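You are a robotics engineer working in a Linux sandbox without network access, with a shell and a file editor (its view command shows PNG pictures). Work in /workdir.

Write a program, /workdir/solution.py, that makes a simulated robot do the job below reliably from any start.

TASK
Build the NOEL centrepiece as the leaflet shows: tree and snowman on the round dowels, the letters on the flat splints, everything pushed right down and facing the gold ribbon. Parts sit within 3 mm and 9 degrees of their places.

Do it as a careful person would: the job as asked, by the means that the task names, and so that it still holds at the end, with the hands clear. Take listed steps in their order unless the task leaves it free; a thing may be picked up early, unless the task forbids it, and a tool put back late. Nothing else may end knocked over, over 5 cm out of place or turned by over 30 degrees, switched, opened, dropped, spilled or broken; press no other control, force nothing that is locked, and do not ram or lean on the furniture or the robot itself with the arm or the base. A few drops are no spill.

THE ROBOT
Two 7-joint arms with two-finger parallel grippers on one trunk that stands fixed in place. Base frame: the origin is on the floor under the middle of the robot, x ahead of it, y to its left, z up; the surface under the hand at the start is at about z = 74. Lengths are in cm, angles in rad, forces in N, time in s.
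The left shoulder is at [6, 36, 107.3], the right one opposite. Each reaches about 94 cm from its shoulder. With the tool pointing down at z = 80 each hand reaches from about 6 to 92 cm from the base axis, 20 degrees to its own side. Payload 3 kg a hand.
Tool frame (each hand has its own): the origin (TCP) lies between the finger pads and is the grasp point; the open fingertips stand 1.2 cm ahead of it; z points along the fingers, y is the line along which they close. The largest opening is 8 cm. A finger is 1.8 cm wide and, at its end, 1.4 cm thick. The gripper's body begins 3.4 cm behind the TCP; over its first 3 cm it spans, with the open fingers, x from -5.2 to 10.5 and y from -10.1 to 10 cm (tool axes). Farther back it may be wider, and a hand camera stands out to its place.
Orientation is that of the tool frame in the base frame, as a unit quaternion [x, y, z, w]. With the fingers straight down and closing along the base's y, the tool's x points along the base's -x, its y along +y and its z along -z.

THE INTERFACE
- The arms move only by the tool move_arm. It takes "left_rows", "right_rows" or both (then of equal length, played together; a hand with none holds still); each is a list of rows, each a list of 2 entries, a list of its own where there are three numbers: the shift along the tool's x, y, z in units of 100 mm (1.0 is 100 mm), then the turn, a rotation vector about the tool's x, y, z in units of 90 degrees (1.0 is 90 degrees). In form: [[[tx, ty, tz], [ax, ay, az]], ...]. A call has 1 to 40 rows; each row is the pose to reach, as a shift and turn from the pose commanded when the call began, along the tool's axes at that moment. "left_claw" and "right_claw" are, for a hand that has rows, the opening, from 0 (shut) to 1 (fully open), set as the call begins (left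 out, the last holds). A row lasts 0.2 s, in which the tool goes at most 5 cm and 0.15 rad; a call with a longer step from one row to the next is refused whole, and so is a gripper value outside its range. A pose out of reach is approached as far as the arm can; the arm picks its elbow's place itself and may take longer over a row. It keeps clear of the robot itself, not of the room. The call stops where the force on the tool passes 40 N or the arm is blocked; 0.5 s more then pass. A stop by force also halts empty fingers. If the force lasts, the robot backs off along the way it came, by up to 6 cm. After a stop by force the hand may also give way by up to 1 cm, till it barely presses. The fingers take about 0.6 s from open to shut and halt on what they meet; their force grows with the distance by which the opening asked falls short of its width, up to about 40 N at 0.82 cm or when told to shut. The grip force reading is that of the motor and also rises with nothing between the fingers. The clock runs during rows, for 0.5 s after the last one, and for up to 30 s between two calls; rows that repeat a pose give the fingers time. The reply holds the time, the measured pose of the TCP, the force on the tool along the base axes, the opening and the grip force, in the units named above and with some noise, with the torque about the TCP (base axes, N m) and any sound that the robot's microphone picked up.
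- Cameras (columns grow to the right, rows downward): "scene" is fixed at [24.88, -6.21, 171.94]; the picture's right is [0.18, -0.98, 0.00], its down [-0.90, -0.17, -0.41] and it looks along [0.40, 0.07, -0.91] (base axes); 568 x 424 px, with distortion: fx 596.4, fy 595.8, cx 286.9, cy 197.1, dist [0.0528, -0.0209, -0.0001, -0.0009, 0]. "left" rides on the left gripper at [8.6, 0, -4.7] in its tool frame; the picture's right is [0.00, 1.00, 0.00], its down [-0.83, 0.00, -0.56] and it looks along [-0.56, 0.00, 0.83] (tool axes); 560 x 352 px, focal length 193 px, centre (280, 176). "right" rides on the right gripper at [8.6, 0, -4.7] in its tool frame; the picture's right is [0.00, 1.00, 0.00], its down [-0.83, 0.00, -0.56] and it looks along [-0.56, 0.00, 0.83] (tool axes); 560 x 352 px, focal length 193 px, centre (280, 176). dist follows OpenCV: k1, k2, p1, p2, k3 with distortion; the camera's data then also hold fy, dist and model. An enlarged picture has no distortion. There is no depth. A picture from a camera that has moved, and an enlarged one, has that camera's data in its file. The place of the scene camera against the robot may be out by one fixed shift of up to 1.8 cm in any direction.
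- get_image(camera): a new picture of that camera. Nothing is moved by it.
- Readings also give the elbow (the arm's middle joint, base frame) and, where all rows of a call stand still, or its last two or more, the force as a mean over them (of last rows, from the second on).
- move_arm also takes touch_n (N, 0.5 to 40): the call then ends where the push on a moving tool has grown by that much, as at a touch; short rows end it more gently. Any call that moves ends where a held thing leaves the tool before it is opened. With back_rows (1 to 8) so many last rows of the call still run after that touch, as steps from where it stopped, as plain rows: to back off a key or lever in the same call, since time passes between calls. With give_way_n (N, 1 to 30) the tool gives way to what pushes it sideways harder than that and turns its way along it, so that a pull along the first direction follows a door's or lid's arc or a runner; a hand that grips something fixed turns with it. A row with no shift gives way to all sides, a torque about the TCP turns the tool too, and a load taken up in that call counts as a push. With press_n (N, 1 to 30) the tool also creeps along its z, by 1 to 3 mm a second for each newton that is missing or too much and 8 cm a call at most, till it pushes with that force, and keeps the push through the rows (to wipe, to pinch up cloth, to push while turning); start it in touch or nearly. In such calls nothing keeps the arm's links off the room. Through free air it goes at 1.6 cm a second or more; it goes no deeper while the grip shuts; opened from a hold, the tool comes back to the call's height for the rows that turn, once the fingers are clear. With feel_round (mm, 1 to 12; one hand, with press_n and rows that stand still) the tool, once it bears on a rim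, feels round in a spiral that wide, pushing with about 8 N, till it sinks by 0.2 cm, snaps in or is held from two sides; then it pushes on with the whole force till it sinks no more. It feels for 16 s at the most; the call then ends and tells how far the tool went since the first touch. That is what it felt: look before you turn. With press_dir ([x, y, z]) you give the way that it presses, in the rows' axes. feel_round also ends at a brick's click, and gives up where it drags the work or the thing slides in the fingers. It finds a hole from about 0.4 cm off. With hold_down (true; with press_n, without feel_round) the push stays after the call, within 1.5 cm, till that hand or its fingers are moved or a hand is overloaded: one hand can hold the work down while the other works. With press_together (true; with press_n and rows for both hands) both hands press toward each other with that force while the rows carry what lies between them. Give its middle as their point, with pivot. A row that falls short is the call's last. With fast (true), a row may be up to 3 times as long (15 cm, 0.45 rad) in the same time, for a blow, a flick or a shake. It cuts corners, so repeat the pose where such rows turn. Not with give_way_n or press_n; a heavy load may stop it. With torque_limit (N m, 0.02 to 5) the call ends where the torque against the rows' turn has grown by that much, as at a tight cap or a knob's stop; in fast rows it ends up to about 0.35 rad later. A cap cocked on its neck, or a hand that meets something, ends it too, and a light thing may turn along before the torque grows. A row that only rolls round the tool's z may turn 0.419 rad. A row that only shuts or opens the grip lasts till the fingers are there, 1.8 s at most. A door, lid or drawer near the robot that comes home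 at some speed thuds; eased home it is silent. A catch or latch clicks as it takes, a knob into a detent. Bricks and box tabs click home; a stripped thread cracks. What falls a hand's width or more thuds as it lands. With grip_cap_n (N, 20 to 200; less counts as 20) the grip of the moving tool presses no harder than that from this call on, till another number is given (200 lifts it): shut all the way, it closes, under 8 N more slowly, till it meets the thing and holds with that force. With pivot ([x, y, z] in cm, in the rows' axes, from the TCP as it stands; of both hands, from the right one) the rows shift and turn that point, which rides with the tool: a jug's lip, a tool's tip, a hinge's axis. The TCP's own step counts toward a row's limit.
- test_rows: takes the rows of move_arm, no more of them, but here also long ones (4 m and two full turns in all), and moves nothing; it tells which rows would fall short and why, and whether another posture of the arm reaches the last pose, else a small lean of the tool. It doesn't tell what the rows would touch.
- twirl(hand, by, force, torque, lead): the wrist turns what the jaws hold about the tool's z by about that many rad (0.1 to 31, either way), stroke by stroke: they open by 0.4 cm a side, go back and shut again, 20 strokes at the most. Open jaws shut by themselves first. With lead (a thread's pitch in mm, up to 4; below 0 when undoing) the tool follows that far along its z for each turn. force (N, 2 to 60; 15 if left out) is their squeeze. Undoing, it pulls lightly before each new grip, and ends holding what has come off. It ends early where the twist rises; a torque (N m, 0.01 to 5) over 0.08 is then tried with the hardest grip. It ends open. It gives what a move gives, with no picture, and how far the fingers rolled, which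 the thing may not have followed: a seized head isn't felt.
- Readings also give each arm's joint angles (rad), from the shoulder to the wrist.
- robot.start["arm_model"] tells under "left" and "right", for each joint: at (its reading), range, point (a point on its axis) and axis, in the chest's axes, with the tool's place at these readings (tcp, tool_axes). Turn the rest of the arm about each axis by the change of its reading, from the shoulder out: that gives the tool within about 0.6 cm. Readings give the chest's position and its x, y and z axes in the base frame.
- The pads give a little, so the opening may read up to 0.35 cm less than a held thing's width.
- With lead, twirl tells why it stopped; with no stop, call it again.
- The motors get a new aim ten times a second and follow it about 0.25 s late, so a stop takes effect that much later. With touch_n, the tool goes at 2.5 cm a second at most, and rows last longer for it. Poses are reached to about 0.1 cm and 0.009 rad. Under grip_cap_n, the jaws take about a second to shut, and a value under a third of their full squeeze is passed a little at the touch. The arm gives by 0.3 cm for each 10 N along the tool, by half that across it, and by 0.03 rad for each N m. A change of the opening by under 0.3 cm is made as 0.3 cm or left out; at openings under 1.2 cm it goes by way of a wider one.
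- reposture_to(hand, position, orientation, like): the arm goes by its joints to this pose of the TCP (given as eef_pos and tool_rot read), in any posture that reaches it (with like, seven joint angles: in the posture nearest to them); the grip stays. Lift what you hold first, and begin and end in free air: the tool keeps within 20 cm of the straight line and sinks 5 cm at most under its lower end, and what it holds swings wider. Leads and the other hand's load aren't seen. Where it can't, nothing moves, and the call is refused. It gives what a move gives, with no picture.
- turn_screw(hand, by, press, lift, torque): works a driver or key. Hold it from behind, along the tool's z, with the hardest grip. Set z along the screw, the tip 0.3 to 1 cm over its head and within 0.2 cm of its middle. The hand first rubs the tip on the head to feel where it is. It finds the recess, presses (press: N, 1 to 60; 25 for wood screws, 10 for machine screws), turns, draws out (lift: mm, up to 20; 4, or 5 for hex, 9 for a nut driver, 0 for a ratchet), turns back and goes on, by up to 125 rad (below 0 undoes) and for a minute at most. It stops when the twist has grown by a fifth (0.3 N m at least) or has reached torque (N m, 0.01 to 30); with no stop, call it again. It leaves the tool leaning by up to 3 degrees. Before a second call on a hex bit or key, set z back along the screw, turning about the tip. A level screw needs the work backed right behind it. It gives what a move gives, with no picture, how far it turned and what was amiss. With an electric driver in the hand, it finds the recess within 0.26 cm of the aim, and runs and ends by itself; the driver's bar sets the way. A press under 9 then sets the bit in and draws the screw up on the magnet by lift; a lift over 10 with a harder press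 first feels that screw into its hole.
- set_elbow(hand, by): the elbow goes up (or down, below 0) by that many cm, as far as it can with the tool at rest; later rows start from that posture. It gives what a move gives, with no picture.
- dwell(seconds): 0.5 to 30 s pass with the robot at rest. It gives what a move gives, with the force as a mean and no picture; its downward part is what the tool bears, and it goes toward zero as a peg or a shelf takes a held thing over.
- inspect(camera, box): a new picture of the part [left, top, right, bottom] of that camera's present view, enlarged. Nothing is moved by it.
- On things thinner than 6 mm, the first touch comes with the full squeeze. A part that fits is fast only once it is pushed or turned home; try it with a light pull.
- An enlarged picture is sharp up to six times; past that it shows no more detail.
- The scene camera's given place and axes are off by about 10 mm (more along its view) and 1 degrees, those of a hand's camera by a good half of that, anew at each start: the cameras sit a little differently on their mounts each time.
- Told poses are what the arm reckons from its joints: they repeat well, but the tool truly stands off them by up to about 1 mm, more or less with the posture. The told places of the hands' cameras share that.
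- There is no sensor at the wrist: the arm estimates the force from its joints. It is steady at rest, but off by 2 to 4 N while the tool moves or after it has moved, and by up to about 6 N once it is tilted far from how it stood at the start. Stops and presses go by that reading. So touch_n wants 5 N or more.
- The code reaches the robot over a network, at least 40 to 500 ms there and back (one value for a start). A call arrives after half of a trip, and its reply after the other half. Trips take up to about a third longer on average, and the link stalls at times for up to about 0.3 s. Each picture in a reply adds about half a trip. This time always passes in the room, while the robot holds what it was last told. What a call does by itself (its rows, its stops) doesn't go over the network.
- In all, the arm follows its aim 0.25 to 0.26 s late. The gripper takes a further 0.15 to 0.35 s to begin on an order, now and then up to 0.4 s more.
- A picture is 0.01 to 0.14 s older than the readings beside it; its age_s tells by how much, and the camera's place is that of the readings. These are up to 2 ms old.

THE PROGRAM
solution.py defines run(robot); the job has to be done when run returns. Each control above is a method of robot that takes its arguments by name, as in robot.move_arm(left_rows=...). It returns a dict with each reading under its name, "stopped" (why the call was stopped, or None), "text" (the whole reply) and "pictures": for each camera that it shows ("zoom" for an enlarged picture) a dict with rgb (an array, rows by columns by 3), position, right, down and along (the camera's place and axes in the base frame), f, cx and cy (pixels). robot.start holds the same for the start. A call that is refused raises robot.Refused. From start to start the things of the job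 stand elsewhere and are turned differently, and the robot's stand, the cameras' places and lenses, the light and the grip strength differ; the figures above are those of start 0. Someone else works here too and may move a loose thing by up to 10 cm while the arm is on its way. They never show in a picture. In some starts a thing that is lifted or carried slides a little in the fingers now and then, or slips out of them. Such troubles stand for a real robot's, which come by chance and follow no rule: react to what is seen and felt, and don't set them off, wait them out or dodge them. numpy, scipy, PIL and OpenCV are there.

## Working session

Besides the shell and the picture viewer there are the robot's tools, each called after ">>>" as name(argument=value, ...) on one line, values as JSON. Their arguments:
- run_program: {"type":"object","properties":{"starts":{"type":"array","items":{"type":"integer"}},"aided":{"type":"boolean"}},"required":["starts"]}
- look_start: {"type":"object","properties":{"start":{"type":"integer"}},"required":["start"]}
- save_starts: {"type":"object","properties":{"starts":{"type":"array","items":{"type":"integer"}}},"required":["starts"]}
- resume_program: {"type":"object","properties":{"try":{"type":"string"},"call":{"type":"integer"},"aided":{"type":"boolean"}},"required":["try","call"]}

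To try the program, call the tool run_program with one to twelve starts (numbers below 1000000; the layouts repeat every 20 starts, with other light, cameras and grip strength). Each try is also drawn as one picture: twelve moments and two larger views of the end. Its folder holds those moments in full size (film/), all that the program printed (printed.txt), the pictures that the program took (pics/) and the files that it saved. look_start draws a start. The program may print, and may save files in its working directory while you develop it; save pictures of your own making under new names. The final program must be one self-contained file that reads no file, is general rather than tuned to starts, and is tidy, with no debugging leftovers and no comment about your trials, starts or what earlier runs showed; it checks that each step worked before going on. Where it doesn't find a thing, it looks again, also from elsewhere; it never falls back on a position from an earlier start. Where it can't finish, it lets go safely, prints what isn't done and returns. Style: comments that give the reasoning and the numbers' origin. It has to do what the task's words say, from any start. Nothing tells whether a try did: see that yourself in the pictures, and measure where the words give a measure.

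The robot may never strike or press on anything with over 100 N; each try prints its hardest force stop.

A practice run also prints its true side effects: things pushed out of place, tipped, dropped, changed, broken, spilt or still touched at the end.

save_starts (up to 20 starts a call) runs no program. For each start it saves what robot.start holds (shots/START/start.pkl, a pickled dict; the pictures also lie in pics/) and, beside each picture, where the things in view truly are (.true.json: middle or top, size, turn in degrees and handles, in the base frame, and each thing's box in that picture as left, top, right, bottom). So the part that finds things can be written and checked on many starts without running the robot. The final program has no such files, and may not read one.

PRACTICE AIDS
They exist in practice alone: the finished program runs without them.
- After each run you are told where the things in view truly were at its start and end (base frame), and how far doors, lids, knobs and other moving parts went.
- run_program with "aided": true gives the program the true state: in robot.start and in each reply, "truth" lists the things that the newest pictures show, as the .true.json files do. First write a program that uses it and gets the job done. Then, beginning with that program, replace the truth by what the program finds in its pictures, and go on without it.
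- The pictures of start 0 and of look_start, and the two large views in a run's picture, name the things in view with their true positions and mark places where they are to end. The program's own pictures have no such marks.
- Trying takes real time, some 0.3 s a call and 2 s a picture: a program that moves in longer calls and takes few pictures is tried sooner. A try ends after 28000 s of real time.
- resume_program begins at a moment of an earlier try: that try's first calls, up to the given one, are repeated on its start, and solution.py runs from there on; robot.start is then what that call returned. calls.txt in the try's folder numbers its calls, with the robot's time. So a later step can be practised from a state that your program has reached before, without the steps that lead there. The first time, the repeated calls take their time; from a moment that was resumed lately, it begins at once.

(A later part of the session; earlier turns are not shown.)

```bash
cd /workdir/dev; ls; wc -l src/*.py; cat build.sh; cat hook_log.py | head -120
```

```text
base0.py
base1.py
build.sh
cal0.py
check.py
drop.txt
e.py
evaldrag.py
evalfind.py
evalfit.py
evalfix.py
evalmem.py
evalplan.py
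evalpush.py
evalrefit.py
evalrelay.py
evalsearch.py
evalsq.py
evalstep.py
evaltwin.py
exp1.py
exp2.py
exp3.py
exp4.py
exp5.py
exp_base.py
hook_ball.py
hook_drop.py
hook_exp.py
hook_exp2.py
hook_flip.py
hook_foam.py
hook_hatgrip.py
hook_let.py
hook_log.py
hook_meet.py
hook_snow.py
hook_survey.py
hook_t.py
hook_tip.py
lg.sh
lib.py
log.txt
mont.py
resume.txt
shapefit.py
src
src_ctx10a
src_ctx11a
src_ctx12a
src_ctx13a
src_ctx14a
src_ctx15a
src_ctx16a
src_ctx4
src_ctx5
src_ctx6
src_ctx7a
src_ctx8a
src_ctx9a
stat_ball.py
stat_ball2.py
stat_creep.py
stat_drop.py
stat_exam.py
stat_force.py
stat_grip.py
stat_hat.py
stat_ins.py
stat_jolt.py
stat_jump.py
stat_let.py
stat_seen.py
stat_sink.py
stat_sink1.py
stat_splint.py
stat_splint2.py
stat_stick.py
sub.py
t.py
t1.py
t2.py
t_strokes.py
    86 src/a_head.py
   146 src/b_shape.py
    71 src/b_yparts.py
   192 src/c_view.py
   134 src/c_wsearch.py
   123 src/c_xplinth.py
   215 src/d_arm.py
    64 src/d_hand.py
   386 src/e_bench.py
   209 src/f_plan.py
   695 src/g_job.py
  2321 total
#!/bin/bash
# build.sh [hook.py ...]: concatenates the sources (and dev hooks) into solution.py
cd /workdir/dev
python3 - "$@" <<'PY'
import sys,glob
parts=[open(f).read().strip('\n') for f in sorted(glob.glob('src/*.py'))+sys.argv[1:]]
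open('/workdir/solution.py','w').write('\n\n\n'.join(parts)+'\n')
PY
python3 -m py_compile /workdir/solution.py
# ---- dev hook: logging
import pickle, time, os, traceback
np.set_printoptions(precision=2,suppress=True,linewidth=200)
LOG=open('log.txt','w'); ST=dict(t=0,calls=0,n=0,truth=[]); FITS=[]; RT={}
def log(*a): print('%4d %5.0f'%(ST['calls'],ST['t']),*a,file=LOG,flush=True)
class Spy:
    def __init__(s,r): s.r=r; s.start=r.start; s.Refused=r.Refused
    def __getattr__(s,k):
        f=getattr(s.r,k)
        def g(**kw):
            ST['calls']+=1
            t0=time.time(); r=f(**kw); e=RT.setdefault(k,[0,0]); e[0]+=1; e[1]+=time.time()-t0
            ST['t']=r.get('time_s',ST['t'])
            if r.get('truth'): ST['truth']=r['truth']
            if k=='move_arm':
                n='left' if 'left_rows' in kw else 'right'
                tail=[l for l in r['text'].split('\n') if 'heard' in l or 'sound' in l]
                if r['stopped'] or tail: log('   STOP',(r['stopped'] or '').split(';')[0][11:],tail,r[n+'_eef_pos'],r[n+'_contact_force'])
            if k=='test_rows' and 'short' in r['text']: log('   test',r['text'][:5],r['text'].split('(',1)[-1][:110])
            return r
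        return g
def draw(shape,placed,view,others=(),warp=np.eye(4)):
    img=np.ascontiguousarray(np.uint8(np.clip(view.rgb,0,255)))
    index,crease,points,pixels,normals=outline(shape,warp@placed,view,[*others,*in_the_way(view,shape)])
    if len(index)<2: return img
    off,sure=find_edges(view,pixels,normals,shape.paints[index],crease,0.08*np.median(view.scale(points)))
    for p,s in zip(pixels,sure):
        cv2.circle(img,tuple(int(round(x)) for x in p*16),24,(0,255,255) if s>0.5 else (255,0,255),-1,cv2.LINE_AA,4)
    return img
_bfit=Bench.fit
def bfit(self,thing,guess,views,**o):
    r=_bfit(self,thing,guess,views,**o); del FITS[:-150]; FITS.append((thing,guess,views,o,r,self.solids(thing,self.leaflet)[1:])); return r
Bench.fit=bfit
def dump(tag,thing):
    F=[f for f in FITS if f[0] is thing]
    if not F: return ''
    thing,guess,views,o,(X,sc,seen),others=max(F,key=lambda f:f[4][1]); ST['n']+=1
    name='%03d_%s_%s'%(ST['n'],tag,thing.name[4:].replace("'s ",'_').replace(' ','_'))
    os.makedirs('ov',exist_ok=True)
    if views: cv2.imwrite('ov/'+name+'.jpg',np.hstack([draw(thing.shape,X,v,others,squashed(v,o.get('squash',(1,))[0])) for v in views[:2]])[...,::-1])
    pickle.dump(dict(guess=guess,X=X,o=o,thing=thing.name,others=[(t.name,t.pose) for t in JOB[0].bench.things if t.pose is not None and t is not thing],frame=JOB[0].bench.frame,
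        views=[dict(tool=v.tool,camera=v.camera,f=v.f,middle=v.middle,jpg=cv2.imencode('.png',np.uint8(np.clip(v.rgb,0,255)))[1],opening=v.opening,gains=v.gains,load=v.load and (v.load.part.name,v.load.pose)) for v in views]),open('ov/'+name+'.pkl','wb'))
    d=apply(X,thing.shape.middle)-apply(guess,thing.shape.middle)
    return '[%d] sc %.2f seen %.0f d %s r %s n%d'%(ST['n'],sc,seen,d,np.degrees(rotvec_of(X@inverse(guess))).round(1),len(F))
def wrapm(cls,name,after=None,before=None):
    f=getattr(cls,name)
    def g(self,*a,**k):
        if before: before(self,*a,**k)
        try: r=f(self,*a,**k)
        except Mishap as e:
            if after: after(self,'MISHAP',*a,**k)
            log('  MISHAP',name,e); raise
        if after: after(self,r,*a,**k)
        return r
    setattr(cls,name,g)
def pl(s,r,poses,**o):
    if r and 'short' in r: log('   play',r,'miss %.2f %.3f'%gap(poses[-1],s.measured),'trim',s.trim[:3,3])
wrapm(Arm,'play',pl)
def clear(*a,**k): FITS.clear()
def say(p):
    g=p.grip.tool; y,l=yaw_and_lean(p.goal@g); y0,l0=yaw_and_lean(p.start@g)
    return f"{p.part.name} {p.arm.name} cost {p.cost:.2f} w {p.grip.width:.1f} open {p.opening:.1f} at {(g[:3,3]+.3*g[:3,2]).round(1)} from {p.part.place().round(1)} yaw {np.degrees(y0):.0f} to {p.goal[:3,3].round(1)} yaw {np.degrees(y):.0f} lean {np.degrees(l[:2]).round()} rise {p.rise:.2f}"
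def ih(s,r,arm,*a):
    if not isinstance(r,str): LAST['held']=r
    rel='' if isinstance(r,str) else 'rel %s %s'%(((r@arm.load.grip.tool)@pose(EZ*.3))[:3,3]-EZ*.3,np.degrees(rotvec_of(r@arm.load.grip.tool)).round(1))
    log('   hand w',arm.width,'N',arm.squeeze,rel,dump('hand',arm.load.part).split(' d ')[0],'n',len(FITS),'z %.2f'%arm.measured[2,3],'F',arm.force)
wrapm(Job,'in_hand',ih,clear)
wrapm(Job,'sight',lambda s,r,arm,part,h: log('   sight',r if isinstance(r,str) else r-apply(s.bench.frame,part.seat+EZ*part.depth),dump('peg',part.peg) if part.peg else ''),clear)
wrapm(Job,'examine',lambda s,r,part: log('  examine',part.name,'' if part.pose is None else (apply(inverse(s.bench.frame),part.place())-part.seat-part.shape.middle,'yaw %.1f tilt %.1f'%(np.degrees(yaw_of(part.pose)),np.degrees(tilt_of(part.pose)))),dump('exam',part).split(' d ')[0]),clear)
wrapm(Job,'pick',None,lambda s,p: log('PICK',say(p),'q',p.arm.joints))
LAST={}
wrapm(Job,'sink',lambda s,r,arm,e,t,w,l: log('   sink',w,r,'' if isinstance(r,str) else 'foot %s'%((arm.measured@LAST['held']-e)[:3,3])))
wrapm(Job,'adjust',None,lambda s,p: log('ADJUST',say(p)))
wrapm(Job,'let_go',None,lambda s,arm,pl: log('   let go w',arm.width,arm.squeeze,'F',arm.force,'foot',(arm.measured@LAST.get('held',np.eye(4))-pl)[:3,3]))
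wrapm(Arm,'close',lambda s,r,o,w: log('   close %.2f'%o,r,s.width,s.squeeze))
wrapm(Arm,'untwist',lambda s,r,g: log('   untwist',s.name,s.joints))
wrapm(Job,'next_step',lambda s,r,p: time.process_time()-LAST['c']>8 and log('   planned in %.0f'%(time.process_time()-LAST['c'])),lambda s,p: LAST.update(c=time.process_time()))
wrapm(Job,'pick'); wrapm(Job,'insert'); wrapm(Job,'set_down')
wrapm(Job,'calibrate',lambda s,r,arm,p: log('calib',arm.name,r if r is None or isinstance(r,str) else r[:3,3]))
wrapm(Job,'put_away',None,lambda s,a: log('PUT AWAY'))
def rf(s,r,thing,views,close=True):
    if close or not r: log('   refit',thing.name,r,dump('refit',thing))
wrapm(Bench,'refit',rf,clear)
def fnd(s,r,views):
    log('find: missing',[t.name for t in s.things if t.pose is None],'found',[(t.name,t.place().round(1).tolist(),round(np.degrees(tilt_of(t.pose)))) for t in ST['miss'] if t.pose is not None] if len(ST['miss'])<6 else '','cpu %.0f'%(time.process_time()-ST['c']))
    if len(ST['miss'])<6 or any(t.pose is None for t in s.things):
        ST['n']+=1; os.makedirs('ov',exist_ok=True)
        pickle.dump(dict(missing=[t.name for t in ST['miss']],poses=[t.pose for t in s.things],done=[p.done for p in s.parts],frame=s.frame,views=[dict(tool=v.tool,camera=v.camera,f=v.f,middle=v.middle,jpg=cv2.imencode('.jpg',np.uint8(np.clip(v.rgb,0,255)),[1,97])[1],opening=v.opening,gains=v.gains,load=None) for v in views]),open('ov/%03d_find.pkl'%ST['n'],'wb'))
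    FITS.clear()
def fnd0(s,views): ST['miss']=[t for t in s.things if t.pose is None]; ST['c']=time.process_time()
wrapm(Bench,'find',fnd,fnd0)
def checkpoint(s,part):
    if part.steps>1: return
    pickle.dump(dict(frame=s.bench.frame,poses=[t.pose for t in s.bench.things],done=[p.done for p in s.bench.parts],arms=[(a.mount,a.gains,a.trim,a.aim) for a in s.arms],call=ST['calls']),open('state_%02d.pkl'%s.bench.parts.index(part),'wb'))
    log('== BUILD',s.bench.parts.index(part),part.name)
wrapm(Job,'step',None,checkpoint)
wrapm(Job,'study',lambda s,r,part: log('  study',part.name,'' if part.pose is None else (part.place().round(1),'up',part.pose[:3,2],'yaw %.0f'%np.degrees(yaw_of(part.pose))),dump('study',part)),clear)
def pres(s,r,g):
    if not isinstance(r,str): log('PRESENT',say(r[0]._replace(start=r[0].goal)),'giver z',g.measured[:3,2],'taker z',r[1][:3,2],'q',g.joints)
wrapm(Job,'present',pres); wrapm(Job,'hand_over'); wrapm(Job,'withdraw',None,lambda s,a: log('   withdraw',a.name,[(b.width,b.squeeze,b.force) for b in s.arms]))
wrapm(Job,'drag',lambda s,r,p: log('   dragged to',s.active.measured[:3,3],'F',s.active.force),lambda s,p: log('DRAG',p.name,p.place()))
JOB=[]
def run(robot):
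    job=Job(Spy(robot)); JOB.append(job); t0=time.time()
    if robot.start['time_s']>1:
        words=open('/workdir/dev/resume.txt').read().split(); S=pickle.load(open(words[0],'rb'))
        ST['calls']=S['call']
        def prepare():
            job.bench=Bench(S['frame'])
            for t,p in zip(job.bench.things,S['poses']): t.pose=p
            for t,d in zip(job.bench.parts,S['done']): t.done=d
            for a,v in zip(job.arms,S['arms']): a.mount,a.gains,a.trim,a.aim=v; a.read(robot.start)
            if words[1:]:
                p=job.bench.parts[int(words[1])]; p.pose=None; p.last_place=np.array(words[2:5],float); p.steps=1
                for a in job.arms: a.aim=a.measured
                globals().get('DROPPED',set()).add(int(words[1]))
        job.prepare=prepare
    job.work()
    import resource; log('END cpu %.0f real %.0f MB %d'%(time.process_time(),time.time()-t0,resource.getrusage(0).ru_maxrss//1024),{k:(v[0],round(v[1])) for k,v in RT.items()})
```

```bash
cd /workdir/dev; cat src/g_job.py | sed -n 1,420p
```

```text
# ---------------------------------------------------------------- the job

BERTH = 1.5  # what the hand and its load keep from all things on their way
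HOVER = 6.0  # from here the camera shows a part with its neighbours
TOUCH_FORCE = 8.0  # twice the error of the force reading
# Hand poses for calibration, over the plinth: x, y to the arm's side, z, yaw to that side, pitch.
# Turns about all axes tell the camera's place on the hand from the plinth's place.
CALIBRATION = ((-8, 9, 17, 0, 0), (0, 5, 17, 1.2, 0), (3, 0, 16, 0, 0.3), (-1, -9, 16, -0.2, 0),
               (-7, 0, 16, 0, -0.35), (0, -5, 17, -1.3, 0), (2, 0, 17, -2.9, 0))
# Where to aim again after a miss, along and across the pads. Along them the camera has to judge
# distance, and errs twice as much. A slot takes its splint from 0.9 mm off, or 2 mm lengthwise.
NUDGES = ((0, 0), (0.1, 0.06), (-0.1, -0.06), (0.1, -0.06), (-0.1, 0.06), (0, 0), (0.2, 0), (-0.2, 0))
MOST_STEPS = 14  # for one part


def viewpoint(target, yaw, back, height, lean=(0, 0, 0)):
    """The tool pose that has the camera so far back from and over a target."""
    tool = tool_pose((0, 0, 0), yaw, lean)
    return shifted(tool, target + turn(EZ * yaw) @ (-back, 0, height) - apply(tool, MOUNT[:3, 3]))


def around(points, margin):
    """The points, each moved out by a margin along every axis."""
    return (np.reshape(points, (-1, 1, 3)) + margin * np.vstack([np.eye(3), -np.eye(3)])).reshape(-1, 3)


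class Job:
    def __init__(self, robot):
        self.arms = []
        self.arms += [Arm(robot, name, self.arms) for name in ("left", "right")]
        self.bench, self.active = None, self.arms[0]

    # ------------------------------------------------------------ getting about

    def route(self, arm, start, goal, load, relief):
        """Up, across as low as is clear, and down."""
        points = hand_points(arm.width, load.grip.width if load else FULL_OPENING)
        if load:
            points = np.vstack([points, apply(load.pose, load.part.shape.skin)])
        path = [start, *arm.between(start, [goal], 1.0, 0.08)]
        height = BERTH + max(p[2, 3] + relief.rise(apply(p, points), BERTH) for p in path)
        return [at_height(p, max(p[2, 3], height)) for p in (start, goal)]

    def over(self, arm, goal):
        """The way from here to a goal, or to as near over it as is clear."""
        return self.route(arm, arm.aim, goal, arm.load, self.bench.relief())

    def park(self, arm):
        """Puts a hand high and out to its side, where the other arm never needs the room. A load stays over the board."""
        home = tool_pose((54, 26 * arm.side, 106) if arm.load else (38, 54 * arm.side, 122))
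        if gap(arm.aim, home)[0] > 2:
            way = self.over(arm, home) if self.bench else (at_height(arm.aim, 108), home)
            arm.attempt(*way if arm.reaches(*way) else [at_height(arm.aim, 112)])
        if arm.twist() > 0.45 or gap(arm.aim, home)[0] > 2:
            arm.untwist(home)
        if gap(arm.aim, home)[0] > 2:
            raise Mishap(f"the {arm.name} arm can't get out of the way")

    def travel(self, arm, goal, **options):
        """Goes the way over to a goal, from a fresh posture if the present one would meet a joint's stop.
        The way is never quite the planned one, so it may use half of the plan's margin to a shut elbow."""
        for _ in ("as it is", "afresh"):
            if arm.reaches(*self.over(arm, goal), least_stretch=21.75):
                return arm.move(*self.over(arm, goal), **options)
            self.park(arm)
        raise Mishap("it is out of reach")

    def call(self, arm):
        """Makes room for an arm."""
        self.active = arm
        for other in self.arms:
            if other is not arm or arm.twist() > 0.75 and not arm.load:
                self.park(other)

    # ------------------------------------------------------------ looking

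    def call_to_look(self, arm):
        """Calls an empty hand and opens it wide in free air: the fingers would hide the middle of its view."""
        self.call(arm)
        if self.bench and arm.width < FULL_OPENING - 0.5:
            arm.move(*self.over(arm, arm.aim))
            arm.move(arm.aim, opening=FULL_OPENING)

    def find_plinth(self):
        for x, y in ((36, 24), (46, 20), (30, 30)):
            for arm in self.arms:
                arm.move(at_height(arm.aim, 112), tool_pose((x, y * arm.side, 112)))
            plinth = guess_plinth([arm.picture() for arm in self.arms])
            if plinth is not None:
                yield plinth

    def calibrate(self, arm, plinth):
        """Finds the camera's mount and white from the plinth's holes. Returns the plinth's pose, or None."""
        self.call(arm)
        views, pixels = [], []
        for x, y, z, yaw, pitch in CALIBRATION:
            goal = tool_pose(plinth[:3, 3] + (x, y * arm.side, z), yaw * arm.side, EY * pitch)
            if arm.reaches(goal):
                arm.move(goal)
                views.append(arm.picture(around(apply(plinth, PLINTH.corners * (1, 1, 0)), 0.5)))
        # The plinth's outline looks the same from both ends; its holes don't.
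        flips = [(p, [match_holes(view, p) for view in views]) for p in (plinth, plinth @ pose(axes=turn(EZ * np.pi)))]
        plinth, matches = max(flips, key=lambda flip: sum(score for _, score in flip[1]))
        pixels = [holes for holes, _ in matches]
        if np.isfinite(pixels).sum() < 2 * 20:
            return None
        mount, plinth, miss = calibrate(views, pixels, plinth)
        if miss > 0.08:
            return None
        arm.mount, arm.gains = mount, white_gains(views, plinth)
        return plinth

    def nearest_arm(self, point):
        return min(self.arms, key=lambda arm: np.linalg.norm(arm.shoulder - point))

    def look_round(self, arm, target, back=14, height=30, turned=0.0, points=None):
        """Views of a place from four sides: wide ones, or enlarged to some points."""
        self.call_to_look(arm)
        views, outward = [], unit(np.cross(EZ, target - arm.shoulder))
        for yaw in (-3.0, -1.55, 0, 1.4):
            # A lean moves the wrist 7 cm from or to the shoulder, and the lens is wide enough for it.
            for lean in (0, 0.35, -0.35):
                goal = viewpoint(target, (yaw + turned) * arm.side, back, height, outward * lean)
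                way = self.over(arm, goal) if self.bench else [at_height(arm.aim, goal[2, 3]), goal]
                if arm.reaches(*way):
                    arm.move(*way)
                    views.append(arm.panorama() if points is None else arm.picture(points))
                    break
        return views

    def prepare(self):
        """Calibrates both cameras on the plinth, and finds everything else with them."""
        for guess in self.find_plinth():
            views, plinths = [], []
            for arm in self.arms:
                plinths.append(self.calibrate(arm, guess))
                if plinths[-1] is None:
                    break
                views += self.look_round(arm, apply(plinths[-1], (4, 0, BOARD_TOP)) + EY * 23 * arm.side)
            else:
                self.bench = Bench(pose(np.mean(plinths, 0)[:3, 3], plinths[0][:3, :3]))
                self.bench.find(views)
                return
        raise Mishap("the plinth was not found")

    def find_missing(self):
        """Looks for what is missing: where it was last, then all over, from new sides each time.
        Returns whether all is found."""
        bench = self.bench
        sides = [apply(bench.frame, (4, y, BOARD_TOP)) for y in (23, -23, 0)]
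        for (turned, back, height), side in itertools.product(((0, 14, 28), (0.5, 10, 22), (-0.5, 16, 34)), (None, *sides)):
            missing = [thing for thing in bench.things if thing.pose is None]
            last = [np.r_[thing.last_place[:2], sides[0][2]] for thing in missing if thing.last_place is not None]
            for target in last[:1] if side is None else [side] * bool(missing):
                bench.find(self.look_round(self.nearest_arm(target), target, back, height, turned))
        return all(thing.pose is not None for thing in bench.things)

    def circle(self, arm, part):
        """Close views of a part from four sides, low enough to show a ball's beads."""
        return self.look_round(arm, part.place(), 11, 13, points=around(apply(part.pose, part.shape.corners), 1.0))

    def study(self, part):
        """Looks at a loose part closely, and searches anew if it isn't as it seemed from afar."""
        bench, place = self.bench, part.place()
        arm = self.nearest_arm(place)
        views = self.circle(arm, part)
        if len(views) < 2:
            return
        placed, score = bench.refined(part, part.pose, views)
        if score > 1.4 * bench.SURE:
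            part.pose = bench.settled(part, placed)
            return
        views = self.look_round(arm, place, 9, 18)
        part.lose()
        bench.find(views)
        if part.pose is None:
            part.mirages.append(place)
            raise Mishap("it is not where it seemed to be")

    def views_of(self, arm, points, tool):
        """Close views of points from both sides of a tool pose, and from more nearly above. The arm
        keeps its posture, so its small errors are the same in these views as in the work that follows."""
        views = []
        for x, y in ((0, 4), (-6, 0), (0, -4)):
            way = self.over(arm, shifted(tool, (tool[:3, :2] @ (x, y)) * (1, 1, 0)))
            if arm.reaches(*way):
                arm.move(*way)
                views.append(arm.picture(points))
        return views

    def in_hand(self, arm, rises=(0,)):
        """The pose of the held part in the tool frame. It may have ridden up by one of the rises,
        or else have sunk by its weight, or have slid or turned between the pads."""
        part, grip, last = arm.load
        if not arm.holds():
            raise Mishap("it is not in the hand")
        view = arm.picture(around(apply(arm.measured @ last, part.shape.corners), 1.0))
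        # The pads give by 1 mm for each 10 N. A rigid part gets the same leeway in its width as
        # foam does, or the blur of its edges would pass for a change of distance.
        squash = min((arm.width + 0.01 * arm.squeeze) / grip.width, 1) if part.foam else 1
        pads = pose(EZ * PAD_MIDDLE)
        turns = [EY * 0, EY * 0.2, EY * -0.2] + [EZ * 0.25, EZ * -0.25] * (part.shape.paint == "white")
        guesses = [shifted(view.tool @ last, EZ * rise) for rise in (*rises, -0.5, -1)]
        if part.shape is not SPLINT:  # that is so thin that it looks the same anywhere along the line of sight
            guesses += [view.tool @ pads @ pose((x, 0, z), turn(turned)) @ inverse(pads) @ last
                        for turned, x, z in itertools.product(turns, (0, 0.6, -0.6), (0, 0.6, -0.6, 1.2, -1.2))]
        held, best, full = last, 0, None
        for count, guess in enumerate(guesses, 1):
            placed, score, seen = self.bench.fit(
                part, guess, [view], spread=(0.15, 0.08, 0.12, 0.02, 0.06, 0.05), axes=view.tool[:3, :3],
                pivot=apply(inverse(last), EZ * PAD_MIDDLE), squash=(squash, 0.04), slack=1e-3)
            full = full or seen
            if full < 2.5 * part.shape.radius:  # its neighbours hide it
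                break
            # A pose that hides the part behind the fingers has few edges to get wrong.
            merit = score * min(1.2 * seen / full, 1) - 0.06 * (count > len(rises))
            if merit > best + 0.01:
                held, best = inverse(view.tool) @ placed, merit
            if count >= len(rises) and best > (0.88 if part.shape.paint in ("red", "wood") else 0.72):
                break
        else:
            if best < 0.3:
                raise Mishap("it can't be made out in the hand")
        distance, angle = gap(held, last)
        if distance > 0.3 or angle > 0.1:
            arm.load = Load(part, grip, held)
        # The squash draws a slot that is off the middle of the grip towards it.
        return pose(held[:3, 3] * (1, squash, 1), held[:3, :3])

    def sight(self, arm, part, hover):
        """Where a part's hole opens, or its peg ends, as this hand sees it."""
        bench, peg = self.bench, part.peg
        mouth = apply(bench.frame, part.seat + EZ * part.depth)
        views = self.views_of(arm, around(mouth, 2.5 if peg else 1.5), hover)
        if peg:
            placed, score, seen = bench.fit(peg, peg.pose, views, spread=(0.3, 0.3, 0.1, 0.03, 0.03, 0.05),
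                                            pivot=EZ * peg.height, slack=0.02)
            if seen > 1 and score < 0.3:
                peg.lose()
                peg.done = False
                raise Mishap(f"{peg.name} is not in its place")
            peg.pose = placed
            return apply(placed, EZ * peg.height)
        seen = [hole_near(view, mouth) for view in views]
        return np.mean([point for point in seen if point is not None] or [mouth], 0)

    def examine(self, part):
        """Looks at a part on its seat from the front. It is done if it sits as it should."""
        bench, guess = self.bench, part.pose
        for arm, yaw in itertools.product(sorted(self.arms, key=lambda arm: arm is not self.active), (0, 0.6, -0.6)):
            self.call_to_look(arm)
            views = self.views_of(arm, around(apply(guess, part.shape.corners), 1.0), viewpoint(part.place(), yaw, 11, 13))
            if len(views) > 1:
                break
        fits = [bench.fit(part, shifted(guess, EZ * z), views, spread=(0.25, 0.25, 0.3, 0.05, 0.05, 0.15), slack=0.02)
                for z in np.arange(0, part.slide + 1.1, 0.5)]
        placed, score, _ = max(fits, key=lambda entry: entry[1])
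        part.done = False
        placed, closer = bench.refined(part, placed, views + (self.circle(arm, part) if part.ball else []))
        if max(score, closer) > 1.2 * bench.SURE:
            part.pose = placed
        else:
            part.lose()
        if part.pose is None or not bench.threaded(part):
            raise Mishap("it is not on its seat")
        faults = bench.faults(part)
        part.done = not faults
        if faults:
            print(f"{part.name}: it is " + " and ".join(faults))

    # ------------------------------------------------------------ handling

    def feasible(self, plans, limit=np.inf):
        """The best of the plans that its arm can follow all the way."""
        tried = []
        for plan in plans:
            arm, part = plan.arm, plan.part
            grasp, release = plan.start @ plan.grip.tool, shifted(plan.goal @ plan.grip.tool, EZ * plan.rise)
            if plan.cost > limit or len(tried) == 15:
                break
            if any(other is arm and gap(grasp, a)[1] + gap(release, b)[1] < 0.2 for other, a, b in tried):
                continue
            tried.append((arm, grasp, release))
            self.call(arm)
            load, hover = Load(part, plan.grip, inverse(plan.grip.tool)), shifted(release, EZ * (part.depth + 4 - plan.rise))
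            if arm.reaches(*self.over(arm, shifted(grasp, EZ * HOVER)), grasp,
                           *self.route(arm, grasp, hover, load, self.bench.relief(part)), release):
                return plan
        return None

    def detour(self, planner, limit):
        """A plan that stands a part elsewhere, from where it can be seated."""
        part = planner.part
        grasps = planner.grasps(part.pose, part.grips + (part.spares if part.fallen() else []))
        for spot in planner.free_spots():
            firsts = filter(None, (planner.plans(grasps, [goal]) for goal in planner.stood_on(spot)))
            legs = [(first, planner.to_seat(first[0].goal)) for first in firsts]
            for first, second in sorted(filter(all, legs), key=lambda leg: leg[0][0].cost + 2 * leg[1][0].cost)[:3]:
                plan = first[0].cost < limit and self.feasible(second, limit) and self.feasible(first, limit)
                if plan:
                    return plan
        return None

    def clearing(self, part, limit):
        """A plan that takes the neighbour away that hinders the fingers most."""
        options = []
        for other in self.bench.loose_near(part, 12):
            planner = Planner(self.bench, self.arms, part, other)
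            cost = next((plan.cost for plan in itertools.chain(planner.to_seat(part.pose), planner.relays())), np.inf)
            if cost <= limit:
                options.append((cost, np.linalg.norm(other.place() - part.place()), other))
        for _, distance, other in sorted(options, key=lambda option: option[:2]):
            mover = Planner(self.bench, self.arms, other)
            goals = [goal for spot in mover.free_spots(8) if np.linalg.norm(spot - part.place()) > max(distance + 3, 10)
                     for goal in mover.stood_on(spot)]
            plan = self.feasible(mover.plans(mover.grasps(other.pose, other.grips), goals), limit)
            if plan:
                return plan
        return None

    def shifting(self, planner):
        """A plan that lays a part in the open, where more grips have room. It lies as it does now,
        but for a ball: that can only be seated by its sides, so these are brought level."""
        part = planner.part
        spots, stances = [s for s in planner.free_spots() if np.linalg.norm(s - part.place()) > 5], [part.pose[:3, :3]]
        if part.ball:
            spots, stances = spots[:1], [turn(swing(down, -EZ)) for down in spiral(60) if abs(down[1]) < 0.4 and down[0] > -0.6]
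        goals = [part.shape.set_on(spot, axes) for spot in spots for stance in stances for axes in turns_about_z(stance, 8)]
        return self.feasible(planner.plans(planner.grasps(part.pose, part.grips + part.spares)[:40], goals, 1.0))

    def next_step(self, part):
        """The plan that seats a part. Where that is tight or out of reach, one that makes it much easier, or None."""
        planner = Planner(self.bench, self.arms, part)
        # A ball has to stand before it is sure which way up it is, and it won't come off without its dowel.
        plan = None if part.ball and part.fallen() else self.feasible(planner.to_seat(part.pose))
        if not plan or plan.cost > 3.2 and not part.moved:
            limit = plan.cost - 1.2 if plan else 100
            plan = (self.feasible(planner.relays(), limit) or part.stances and self.detour(planner, limit)
                    or self.clearing(part, limit) or plan or (None if part.moved else self.shifting(planner)))
        return plan

    def approach(self, plan):
        """Brings the open fingers round a part."""
        arm, part, grip, bench = plan.arm, plan.part, plan.grip, self.bench
        part.pose = plan.start
        self.call(arm)
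        self.travel(arm, shifted(part.pose @ grip.tool, EZ * HOVER), opening=plan.opening)
        # Someone may have moved things meanwhile: look before going down, and again before closing.
        wide, views = arm.picture(), [arm.picture(around(apply(part.pose, part.shape.corners), 1.5))]
        there = [bench.refit(other, [wide], False) for other in bench.loose_near(part, 14)]
        if not all([*there, bench.threaded(part) or bench.refit(part, views)]):
            raise Mishap("something has been moved")
        grasp = part.pose @ grip.tool
        # From so near, things are known twice as well as when the grip was chosen.
        if Planner(bench, [arm], part).has_room(grasp, grip, plan.opening, Relief([(part.shape, part.pose)], 0), 0.5):
            arm.move(at_height(grasp, arm.aim[2, 3]), shifted(grasp, EZ * 4))
            if not arm.attempt(grasp, step=0.5, touch_n=TOUCH_FORCE) or arm.measured[2, 3] < grasp[2, 3] + 0.2:
                return
        part.forgo(grip)
        raise Mishap("the fingers have no room")

    def take(self, plan):
        """Closes on a part, anew until the grip is steady and central: a ball may dodge the pads."""
        arm, part, grip = plan.arm, plan.part, plan.grip
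        shut = grip.shut
        for tries_left in reversed(range(5 if shut else 1)):
            if not self.bench.refit(part, [arm.picture(around(apply(part.pose, part.shape.corners), 0.8))]):
                raise Mishap("it has moved")
            shift = (part.pose @ grip.tool - arm.measured)[:3, 3] * (1, 1, 0)
            if np.linalg.norm(shift) > 0.08:
                arm.move(shifted(arm.aim, shift), step=0.3)
            # A lying stick is lower than a picture is exact: its grips stop short of it.
            if not part.stances and np.linalg.norm(apply(grip.tool, EZ * PAD_MIDDLE)[:2]) > 0.5:
                arm.attempt(arm.aim @ pose(EZ * 0.8), step=0.04, touch_n=TOUCH_FORCE)
            stood, steady = part.pose, arm.close(shut, grip.width)
            # The jaws centre the part and square it to the pads.
            slid = (inverse(arm.measured) @ stood @ grip.tool)[:3, 3] * (1, 0, 1)
            arm.load = Load(part, grip, pose(slid) @ inverse(grip.tool))
            part.lose()
            held = self.in_hand(arm) if arm.holds() or not tries_left else arm.load.pose
            # Foam yields at 2 to 3 N. Where it holds the fingers off their aim with more, they hunt later on: ask for less.
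            held_off = arm.width > shut + 0.05 and arm.squeeze > 3.4 and grip.width - shut > 0.4
            if not tries_left or steady and not held_off and arm.holds() and abs((held @ grip.tool)[0, 3]) < 0.5:
                return
            if held_off:
                shut = min(shut + 0.15 * (grip.width - grip.shut), grip.width - 0.22)
            arm.claw(plan.opening)
            part.pose, arm.load = shifted(stood, (arm.measured @ held - stood)[:3, 3] * (1, 1, 0)), None

    def pick(self, plan):
        arm = plan.arm
        self.approach(plan)
        if not plan.part.fallen() and plan.part.pose[2, 3] < self.bench.frame[2, 3] - 1:
            plan.part.origin = plan.part.pose
        self.take(plan)
        arm.move(shifted(arm.aim, EZ * 3), step=0.5, touch_n=2 * TOUCH_FORCE)
        arm.move(*self.over(arm, arm.aim))
        self.in_hand(arm)

    def present(self, giver):
        """Holds a part out for the other hand. Returns that hand's plan and where it has to grasp."""
        part, grip, _ = giver.load
        planner, back, refused = Planner(self.bench, self.arms, part), pose(EZ * -STAND_OFF), set()
        for _ in range(5):  # it may slide on the way, and the robot has its own idea of how near its hands may come
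            self.park(giver)
            held = self.in_hand(giver)
            meetings = [(tool, plan) for _, tool, plan in planner.meetings(giver, grip, held) if id(plan.grip) not in refused]
            for tool, plan in meetings[:90:3]:
                grasp = tool @ held @ plan.grip.tool
                if plan.arm.reaches(grasp @ back, grasp) and giver.reaches(*self.over(giver, tool), tool @ back):
                    break
            else:
                break
            giver.move(*self.over(giver, tool))
            seen = self.in_hand(giver)
            if not plan.arm.reaches(grasp @ back, grasp):
                refused.add(id(plan.grip))
            elif gap(seen, held)[0] < 0.25:
                return plan, giver.measured @ seen @ plan.grip.tool
        raise Mishap("the hands can't meet")
```

```bash
cd /workdir/dev; cat src/g_job.py | sed -n 420,700p
```

```text
        raise Mishap("the hands can't meet")

    def hand_over(self, giver):
        """Passes the held part to the other hand, in a grip that has it upright. Returns that hand's plan."""
        plan, grasp = self.present(giver)
        taker, part = plan.arm, plan.part
        # The full squeeze would pull foam out of the other hand, and a slight one would lose it. As far as both
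        # close the same way, it is narrow from the giver's squash, and springs back more slowly than it falls.
        shut = min(plan.grip.shut or np.inf, plan.grip.width - 0.5) if part.foam else 0
        squash = 1 - (giver.width - 0.1) / giver.load.grip.width
        try:
            taker.move(grasp @ pose(EZ * -STAND_OFF), grasp @ pose(EZ * -4), opening=plan.opening)
            taker.move(grasp, step=0.5, touch_n=TOUCH_FORCE)
            taker.close(shut * (1 - squash * (giver.measured[:3, 1] @ grasp[:3, 1]) ** 2), plan.grip.width)
            if not taker.holds():
                raise Mishap("the other hand missed it")
        except Mishap:
            taker.claw(plan.opening)
            self.withdraw(taker)
            raise
        giver.claw(giver.load.grip.width + 2 * LET_GO)
        giver.load, taker.load = None, Load(part, plan.grip, inverse(plan.grip.tool))
        self.withdraw(giver)
        if part.foam and not plan.grip.shut:
            taker.close(0, plan.grip.width)
        self.call(taker)
        self.park(taker)
        self.in_hand(taker)
        return plan

    def withdraw(self, arm):
        """Takes an empty hand back along its fingers, and out of the way."""
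        arm.attempt(arm.aim @ pose(EZ * -3), step=0.8)
        arm.attempt(arm.aim @ pose(EZ * (3 - STAND_OFF)))
        self.park(arm)

    def let_go(self, arm, placed):
        part, grip, _ = arm.load
        arm.claw(grip.width + 2 * LET_GO)
        part.pose, arm.load = placed, None
        arm.move(shifted(arm.aim, EZ * 3), step=0.8)

    def line_up(self, arm, entry):
        """Brings the held part just over an entry. Returns the aim for the tool, in the part's frame.
        The arm stops up to 1 mm off its aim, but by much the same all the way down: that is allowed for."""
        allowance = np.zeros(3)
        for height in (1.2, 0.65, 0.3):
            held = self.in_hand(arm) if height > 0.5 else held
            target = shifted(entry, EZ * height)
            arm.move(shifted(target, allowance) @ inverse(held), step=1.5, touch_n=TOUCH_FORCE)
            allowance += (target - arm.measured @ held)[:3, 3] * (1, 1, 0)
        return inverse(entry) @ shifted(entry, allowance) @ inverse(held)

    def sink(self, arm, goal, tool, way, least):
        """Pushes the held part down its last way to a pose. Returns whether it went at least so far. On a rim
        it rides up in the fingers before the arm feels it, so the picture decides."""
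        arm.attempt(at_height(goal @ tool, arm.aim[2, 3]), goal @ tool, step=0.12, touch_n=1.25 * TOUCH_FORCE)
        placed = arm.measured @ self.in_hand(arm, (0, way / 2, way))
        x, y, z = (placed - goal)[:3, 3]
        return z < way - least and tilt_of(placed) < 0.2 and (np.hypot(x, y) < 0.3 or not arm.load.part.peg)

    def insert(self, plan):
        arm, part, grip, seat = plan.arm, plan.part, plan.grip, plan.goal
        planner, on_dowel = Planner(self.bench, [arm], part), part.peg and part.peg.shape is DOWEL
        for _ in NUDGES:
            hover = shifted(seat @ inverse(arm.load.pose), EZ * (part.depth + 4))
            along, across = NUDGES[part.aims % len(NUDGES)]
            nudge = along * np.cross(EZ, hover[:3, 1]) + across * hover[:3, 1]
            entry = pose(self.sight(arm, part, hover) + nudge * (1, 1, 0), seat[:3, :3])
            self.travel(arm, hover)
            tool = self.line_up(arm, entry)
            # A loose dowel is drawn upright by what goes onto it; a splint stays as it was seen.
            end = seat if on_dowel else at_height(entry, seat[2, 3])
            rise = planner.release(arm, end @ tool, grip, part.slide)[1]
            if rise > part.slide + 0.3:
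                raise Mishap("it has slid too far in the fingers")
            part.aims += 1
            if self.sink(arm, shifted(entry, -EZ * 0.55), tool, 0.55, 0.2):
                # Squashed foam has a narrow hole, and would jam on the peg and ride up in a light grip.
                if grip.shut and arm.width < grip.width - 0.45:
                    arm.claw(grip.width - 0.3)
                # Where the hand has room, go 1 mm past the seat: the arm's give makes that 3 N.
                last = shifted(end, EZ * (min(rise, part.slide) or -0.1))
                arm.attempt(last @ tool, step=0.25, touch_n=1.5 * TOUCH_FORCE)
                # What is not well in its hole would topple. What pinches its peg drops on as it springs back,
                # and must not be lifted off a dowel: that would come along.
                if on_dowel or self.sink(arm, last, tool, part.depth if part.peg else 1.0, 0.35):
                    return self.let_go(arm, end)
            arm.move(at_height(arm.aim, hover[2, 3]), step=1.0)
            self.in_hand(arm)
        raise Mishap("it won't go on")

    def adjust(self, plan):
        """Turns a part that is on its peg and pushes it down, in a grip too loose to narrow its hole."""
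        arm, part, grip = plan.arm, plan.part, plan.grip
        self.approach(plan)
        arm.close(grip.width - 0.35 if part.foam else 0, grip.width)
        arm.load = Load(part, grip, inverse(arm.measured) @ part.pose)
        goal = shifted(plan.goal, EZ * (plan.rise or -0.1) + (part.pose - plan.goal)[:3, 3] * (1, 1, 0)) @ inverse(arm.load.pose)
        # Turned on what lies under it, it would take that along.
        lifted = shifted(arm.aim, EZ * 0.15)
        arm.attempt(lifted, at_height(goal, lifted[2, 3]), goal, step=0.25, touch_n=1.5 * TOUCH_FORCE)
        self.let_go(arm, plan.goal)

    def put_right(self, part):
        """Adjusts a part, without lifting off what may sit on it. If there is no way,
        it stays where it is good enough; else it may have been misjudged."""
        plan = next(filter(None, map(self.feasible, Planner(self.bench, self.arms, part).strokes())), None)
        if not plan or part.steps > MOST_STEPS / 2:
            part.most_turn = MOST_TURN
        if not self.bench.faults(part):
            part.done = True
        elif plan:
            self.adjust(plan)
        else:
            part.lose()

    def set_down(self, plan):
        arm, goal = plan.arm, shifted(plan.goal, EZ * plan.rise)
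        for _ in ("across", "down"):
            self.travel(arm, goal @ inverse(arm.load.pose))
        tool = goal @ inverse(self.in_hand(arm))
        arm.move(at_height(tool, arm.aim[2, 3]), shifted(tool, EZ * 0.8), step=1.5, touch_n=TOUCH_FORCE)
        arm.attempt(tool, step=0.15, touch_n=TOUCH_FORCE)
        self.let_go(arm, plan.goal)
        plan.part.moved = True

    def drag(self, part):
        """Slides or rolls a part into the open. Returns whether there was a way. Foam clings to the ground
        as much as to the fingers, so unless it rolls it has to be pushed; the rest goes under the fingertips."""
        planner, pushed = Planner(self.bench, self.arms, part), part.foam and not part.ball
        for arm, tool, shift in itertools.islice(planner.pushes() if pushed else planner.drags(), 0, 100, 5):
            self.call(arm)
            way = self.over(arm, shifted(tool, EZ * HOVER))
            if arm.reaches(*way, tool, shifted(tool, shift)):
                arm.move(*way, opening=0)
                views = [arm.picture(around(apply(part.pose, part.shape.corners), 1.5))]
                seen = inverse(part.pose) @ tool
                if not self.bench.refit(part, views):
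                    raise Mishap("it has moved")
                tool = pose((part.pose @ seen)[:3, 3], tool[:3, :3])
                arm.move(at_height(tool, arm.aim[2, 3]), shifted(tool, EZ * 0.6), step=1.0, touch_n=TOUCH_FORCE)
                if pushed:
                    arm.attempt(tool, shifted(tool, shift), step=0.2, touch_n=TOUCH_FORCE)
                else:
                    arm.attempt(shifted(tool, EZ * -0.3), step=0.06, touch_n=TOUCH_FORCE)
                    arm.attempt(arm.aim, arm.aim, shifted(arm.aim, shift), step=0.2, press_n=TOUCH_FORCE)
                part.drags.append((part.place(), unit(shift)))
                part.lose()
                part.moved = False
                arm.move(shifted(arm.aim, EZ * 3), step=0.5)
                return True
        return False

    def put_away(self, arm):
        """Puts the held part back where it stood, or stands it on a free spot, or else lays it there."""
        part, grip, held = arm.load
        planner = Planner(self.bench, [arm], part)
        spots = planner.free_spots()
        goals = [(0, part.origin, 0)] if part.origin is not None else []
        goals += [(0.5, goal, 0) for spot in spots for goal in planner.stood_on(spot) if part.stances]
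        goals += [(9, part.shape.set_on(spot, axes), 1.5) for spot in spots for axes in turns_about_z(DOWN @ held[:3, :3], 8)]
        releases = [(cost, goal, *planner.release(arm, goal @ inverse(held), grip, fall)) for cost, goal, fall in goals]
        self.call(arm)
        for plan in by_cost(Plan(cost + more, arm, part, grip, 0, None, goal, rise) for cost, goal, more, rise in releases):
            tool = shifted(plan.goal, EZ * plan.rise) @ inverse(held)
            if arm.reaches(*self.over(arm, tool), tool):
                return self.set_down(plan)
        raise Mishap("there is no place to put it")

    @staticmethod
    def give_up_load(arm):
        arm.load.part.last_place = arm.measured[:3, 3]
        arm.claw(arm.load.grip.width + 2 * LET_GO)
        arm.load = None

    def recover(self):
        """After a mishap: lifts the hands clear and frees them."""
        for arm in self.arms:
            for again in (False, True):
                if arm.load and not arm.holds():
                    self.give_up_load(arm)
                with contextlib.suppress(Mishap):
                    arm.attempt(*self.over(arm, arm.aim))
                    if again and (arm.load or arm.twist() > 0.45):
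                        self.park(arm)
                    if arm.load:
                        self.put_away(arm)
            if arm.load:
                self.give_up_load(arm)

    # ------------------------------------------------------------ the whole

    def carry_out(self, plan):
        self.pick(plan)
        if plan.goal is plan.start:
            plan = self.hand_over(plan.arm)
            if plan.part.foam:  # a squash that suits a hand-over is too deep for its hole
                return self.put_away(plan.arm)
        if gap(plan.goal, self.bench.seat(plan.part))[0] < 0.01:
            self.insert(plan)
        else:
            self.set_down(plan)

    def step(self, part):
        """Does the next thing for a part, as it stands now. The next step checks that."""
        bench = self.bench
        if not bench.threaded(part) and (part.ball or part.steps > 1):
            self.study(part)
        if bench.threaded(part):
            self.examine(part)
        if part.done:
            return
        if bench.threaded(part):
            return self.put_right(part)
        plan = self.next_step(part)
        if not plan:
            plan = self.clearing(part, np.inf)  # more than one neighbour may have to go
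            if part.fallen() and not (plan and part.vain_ways()) and self.drag(part):
                return
        if not plan:
            raise Mishap("there is no room for a grip")
        try:
            self.carry_out(plan)
        except Mishap:
            plan.part.doubt(plan.grip)
            raise

    @contextlib.contextmanager
    def working_on(self, part):
        try:
            yield
        except Mishap as mishap:
            print(f"{part.name}: {mishap}")
            self.recover()

    def build(self, parts):
        """Works on the first part that isn't done, until all are. Returns whether they are."""
        while part := next((part for part in parts if not part.done), None):
            part.steps += 1
            with self.working_on(part):
                if part.steps > MOST_STEPS or not self.find_missing():
                    return False
                self.step(part)
        return True

    def finish(self, parts):
        """Builds parts, until a look at all of them finds nothing amiss. Returns whether it came to that.
        They sit loosely, so a push on the plinth may shake them, and turning a ball turns the one on it."""
        for _ in range(5):
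            if not self.build(parts):
                return False
            for part in (part for part in reversed(parts) if part.peg):  # each may hide those under it
                part.done, part.most_turn, part.steps = False, MOST_TURN, 0
                with self.working_on(part):
                    self.examine(part)
            if all(part.done for part in parts):
                return True
        return False

    def work(self):
        try:
            self.prepare()
            # The snowman is easier to put right before the letters stand in front of it.
            if self.finish([part for part in self.bench.parts if part.shape.paint != "red"]):
                self.finish(self.bench.parts)
            for arm in self.arms:
                self.park(arm)
        except Mishap as mishap:
            print(f"Stopped: {mishap}")
        undone = [part.name for part in self.bench.parts if not part.done] if self.bench else ["all"]
        print("Not done: " + ", ".join(undone) if undone else "The centrepiece is built.")


def run(robot):
    Job(robot).work()
```

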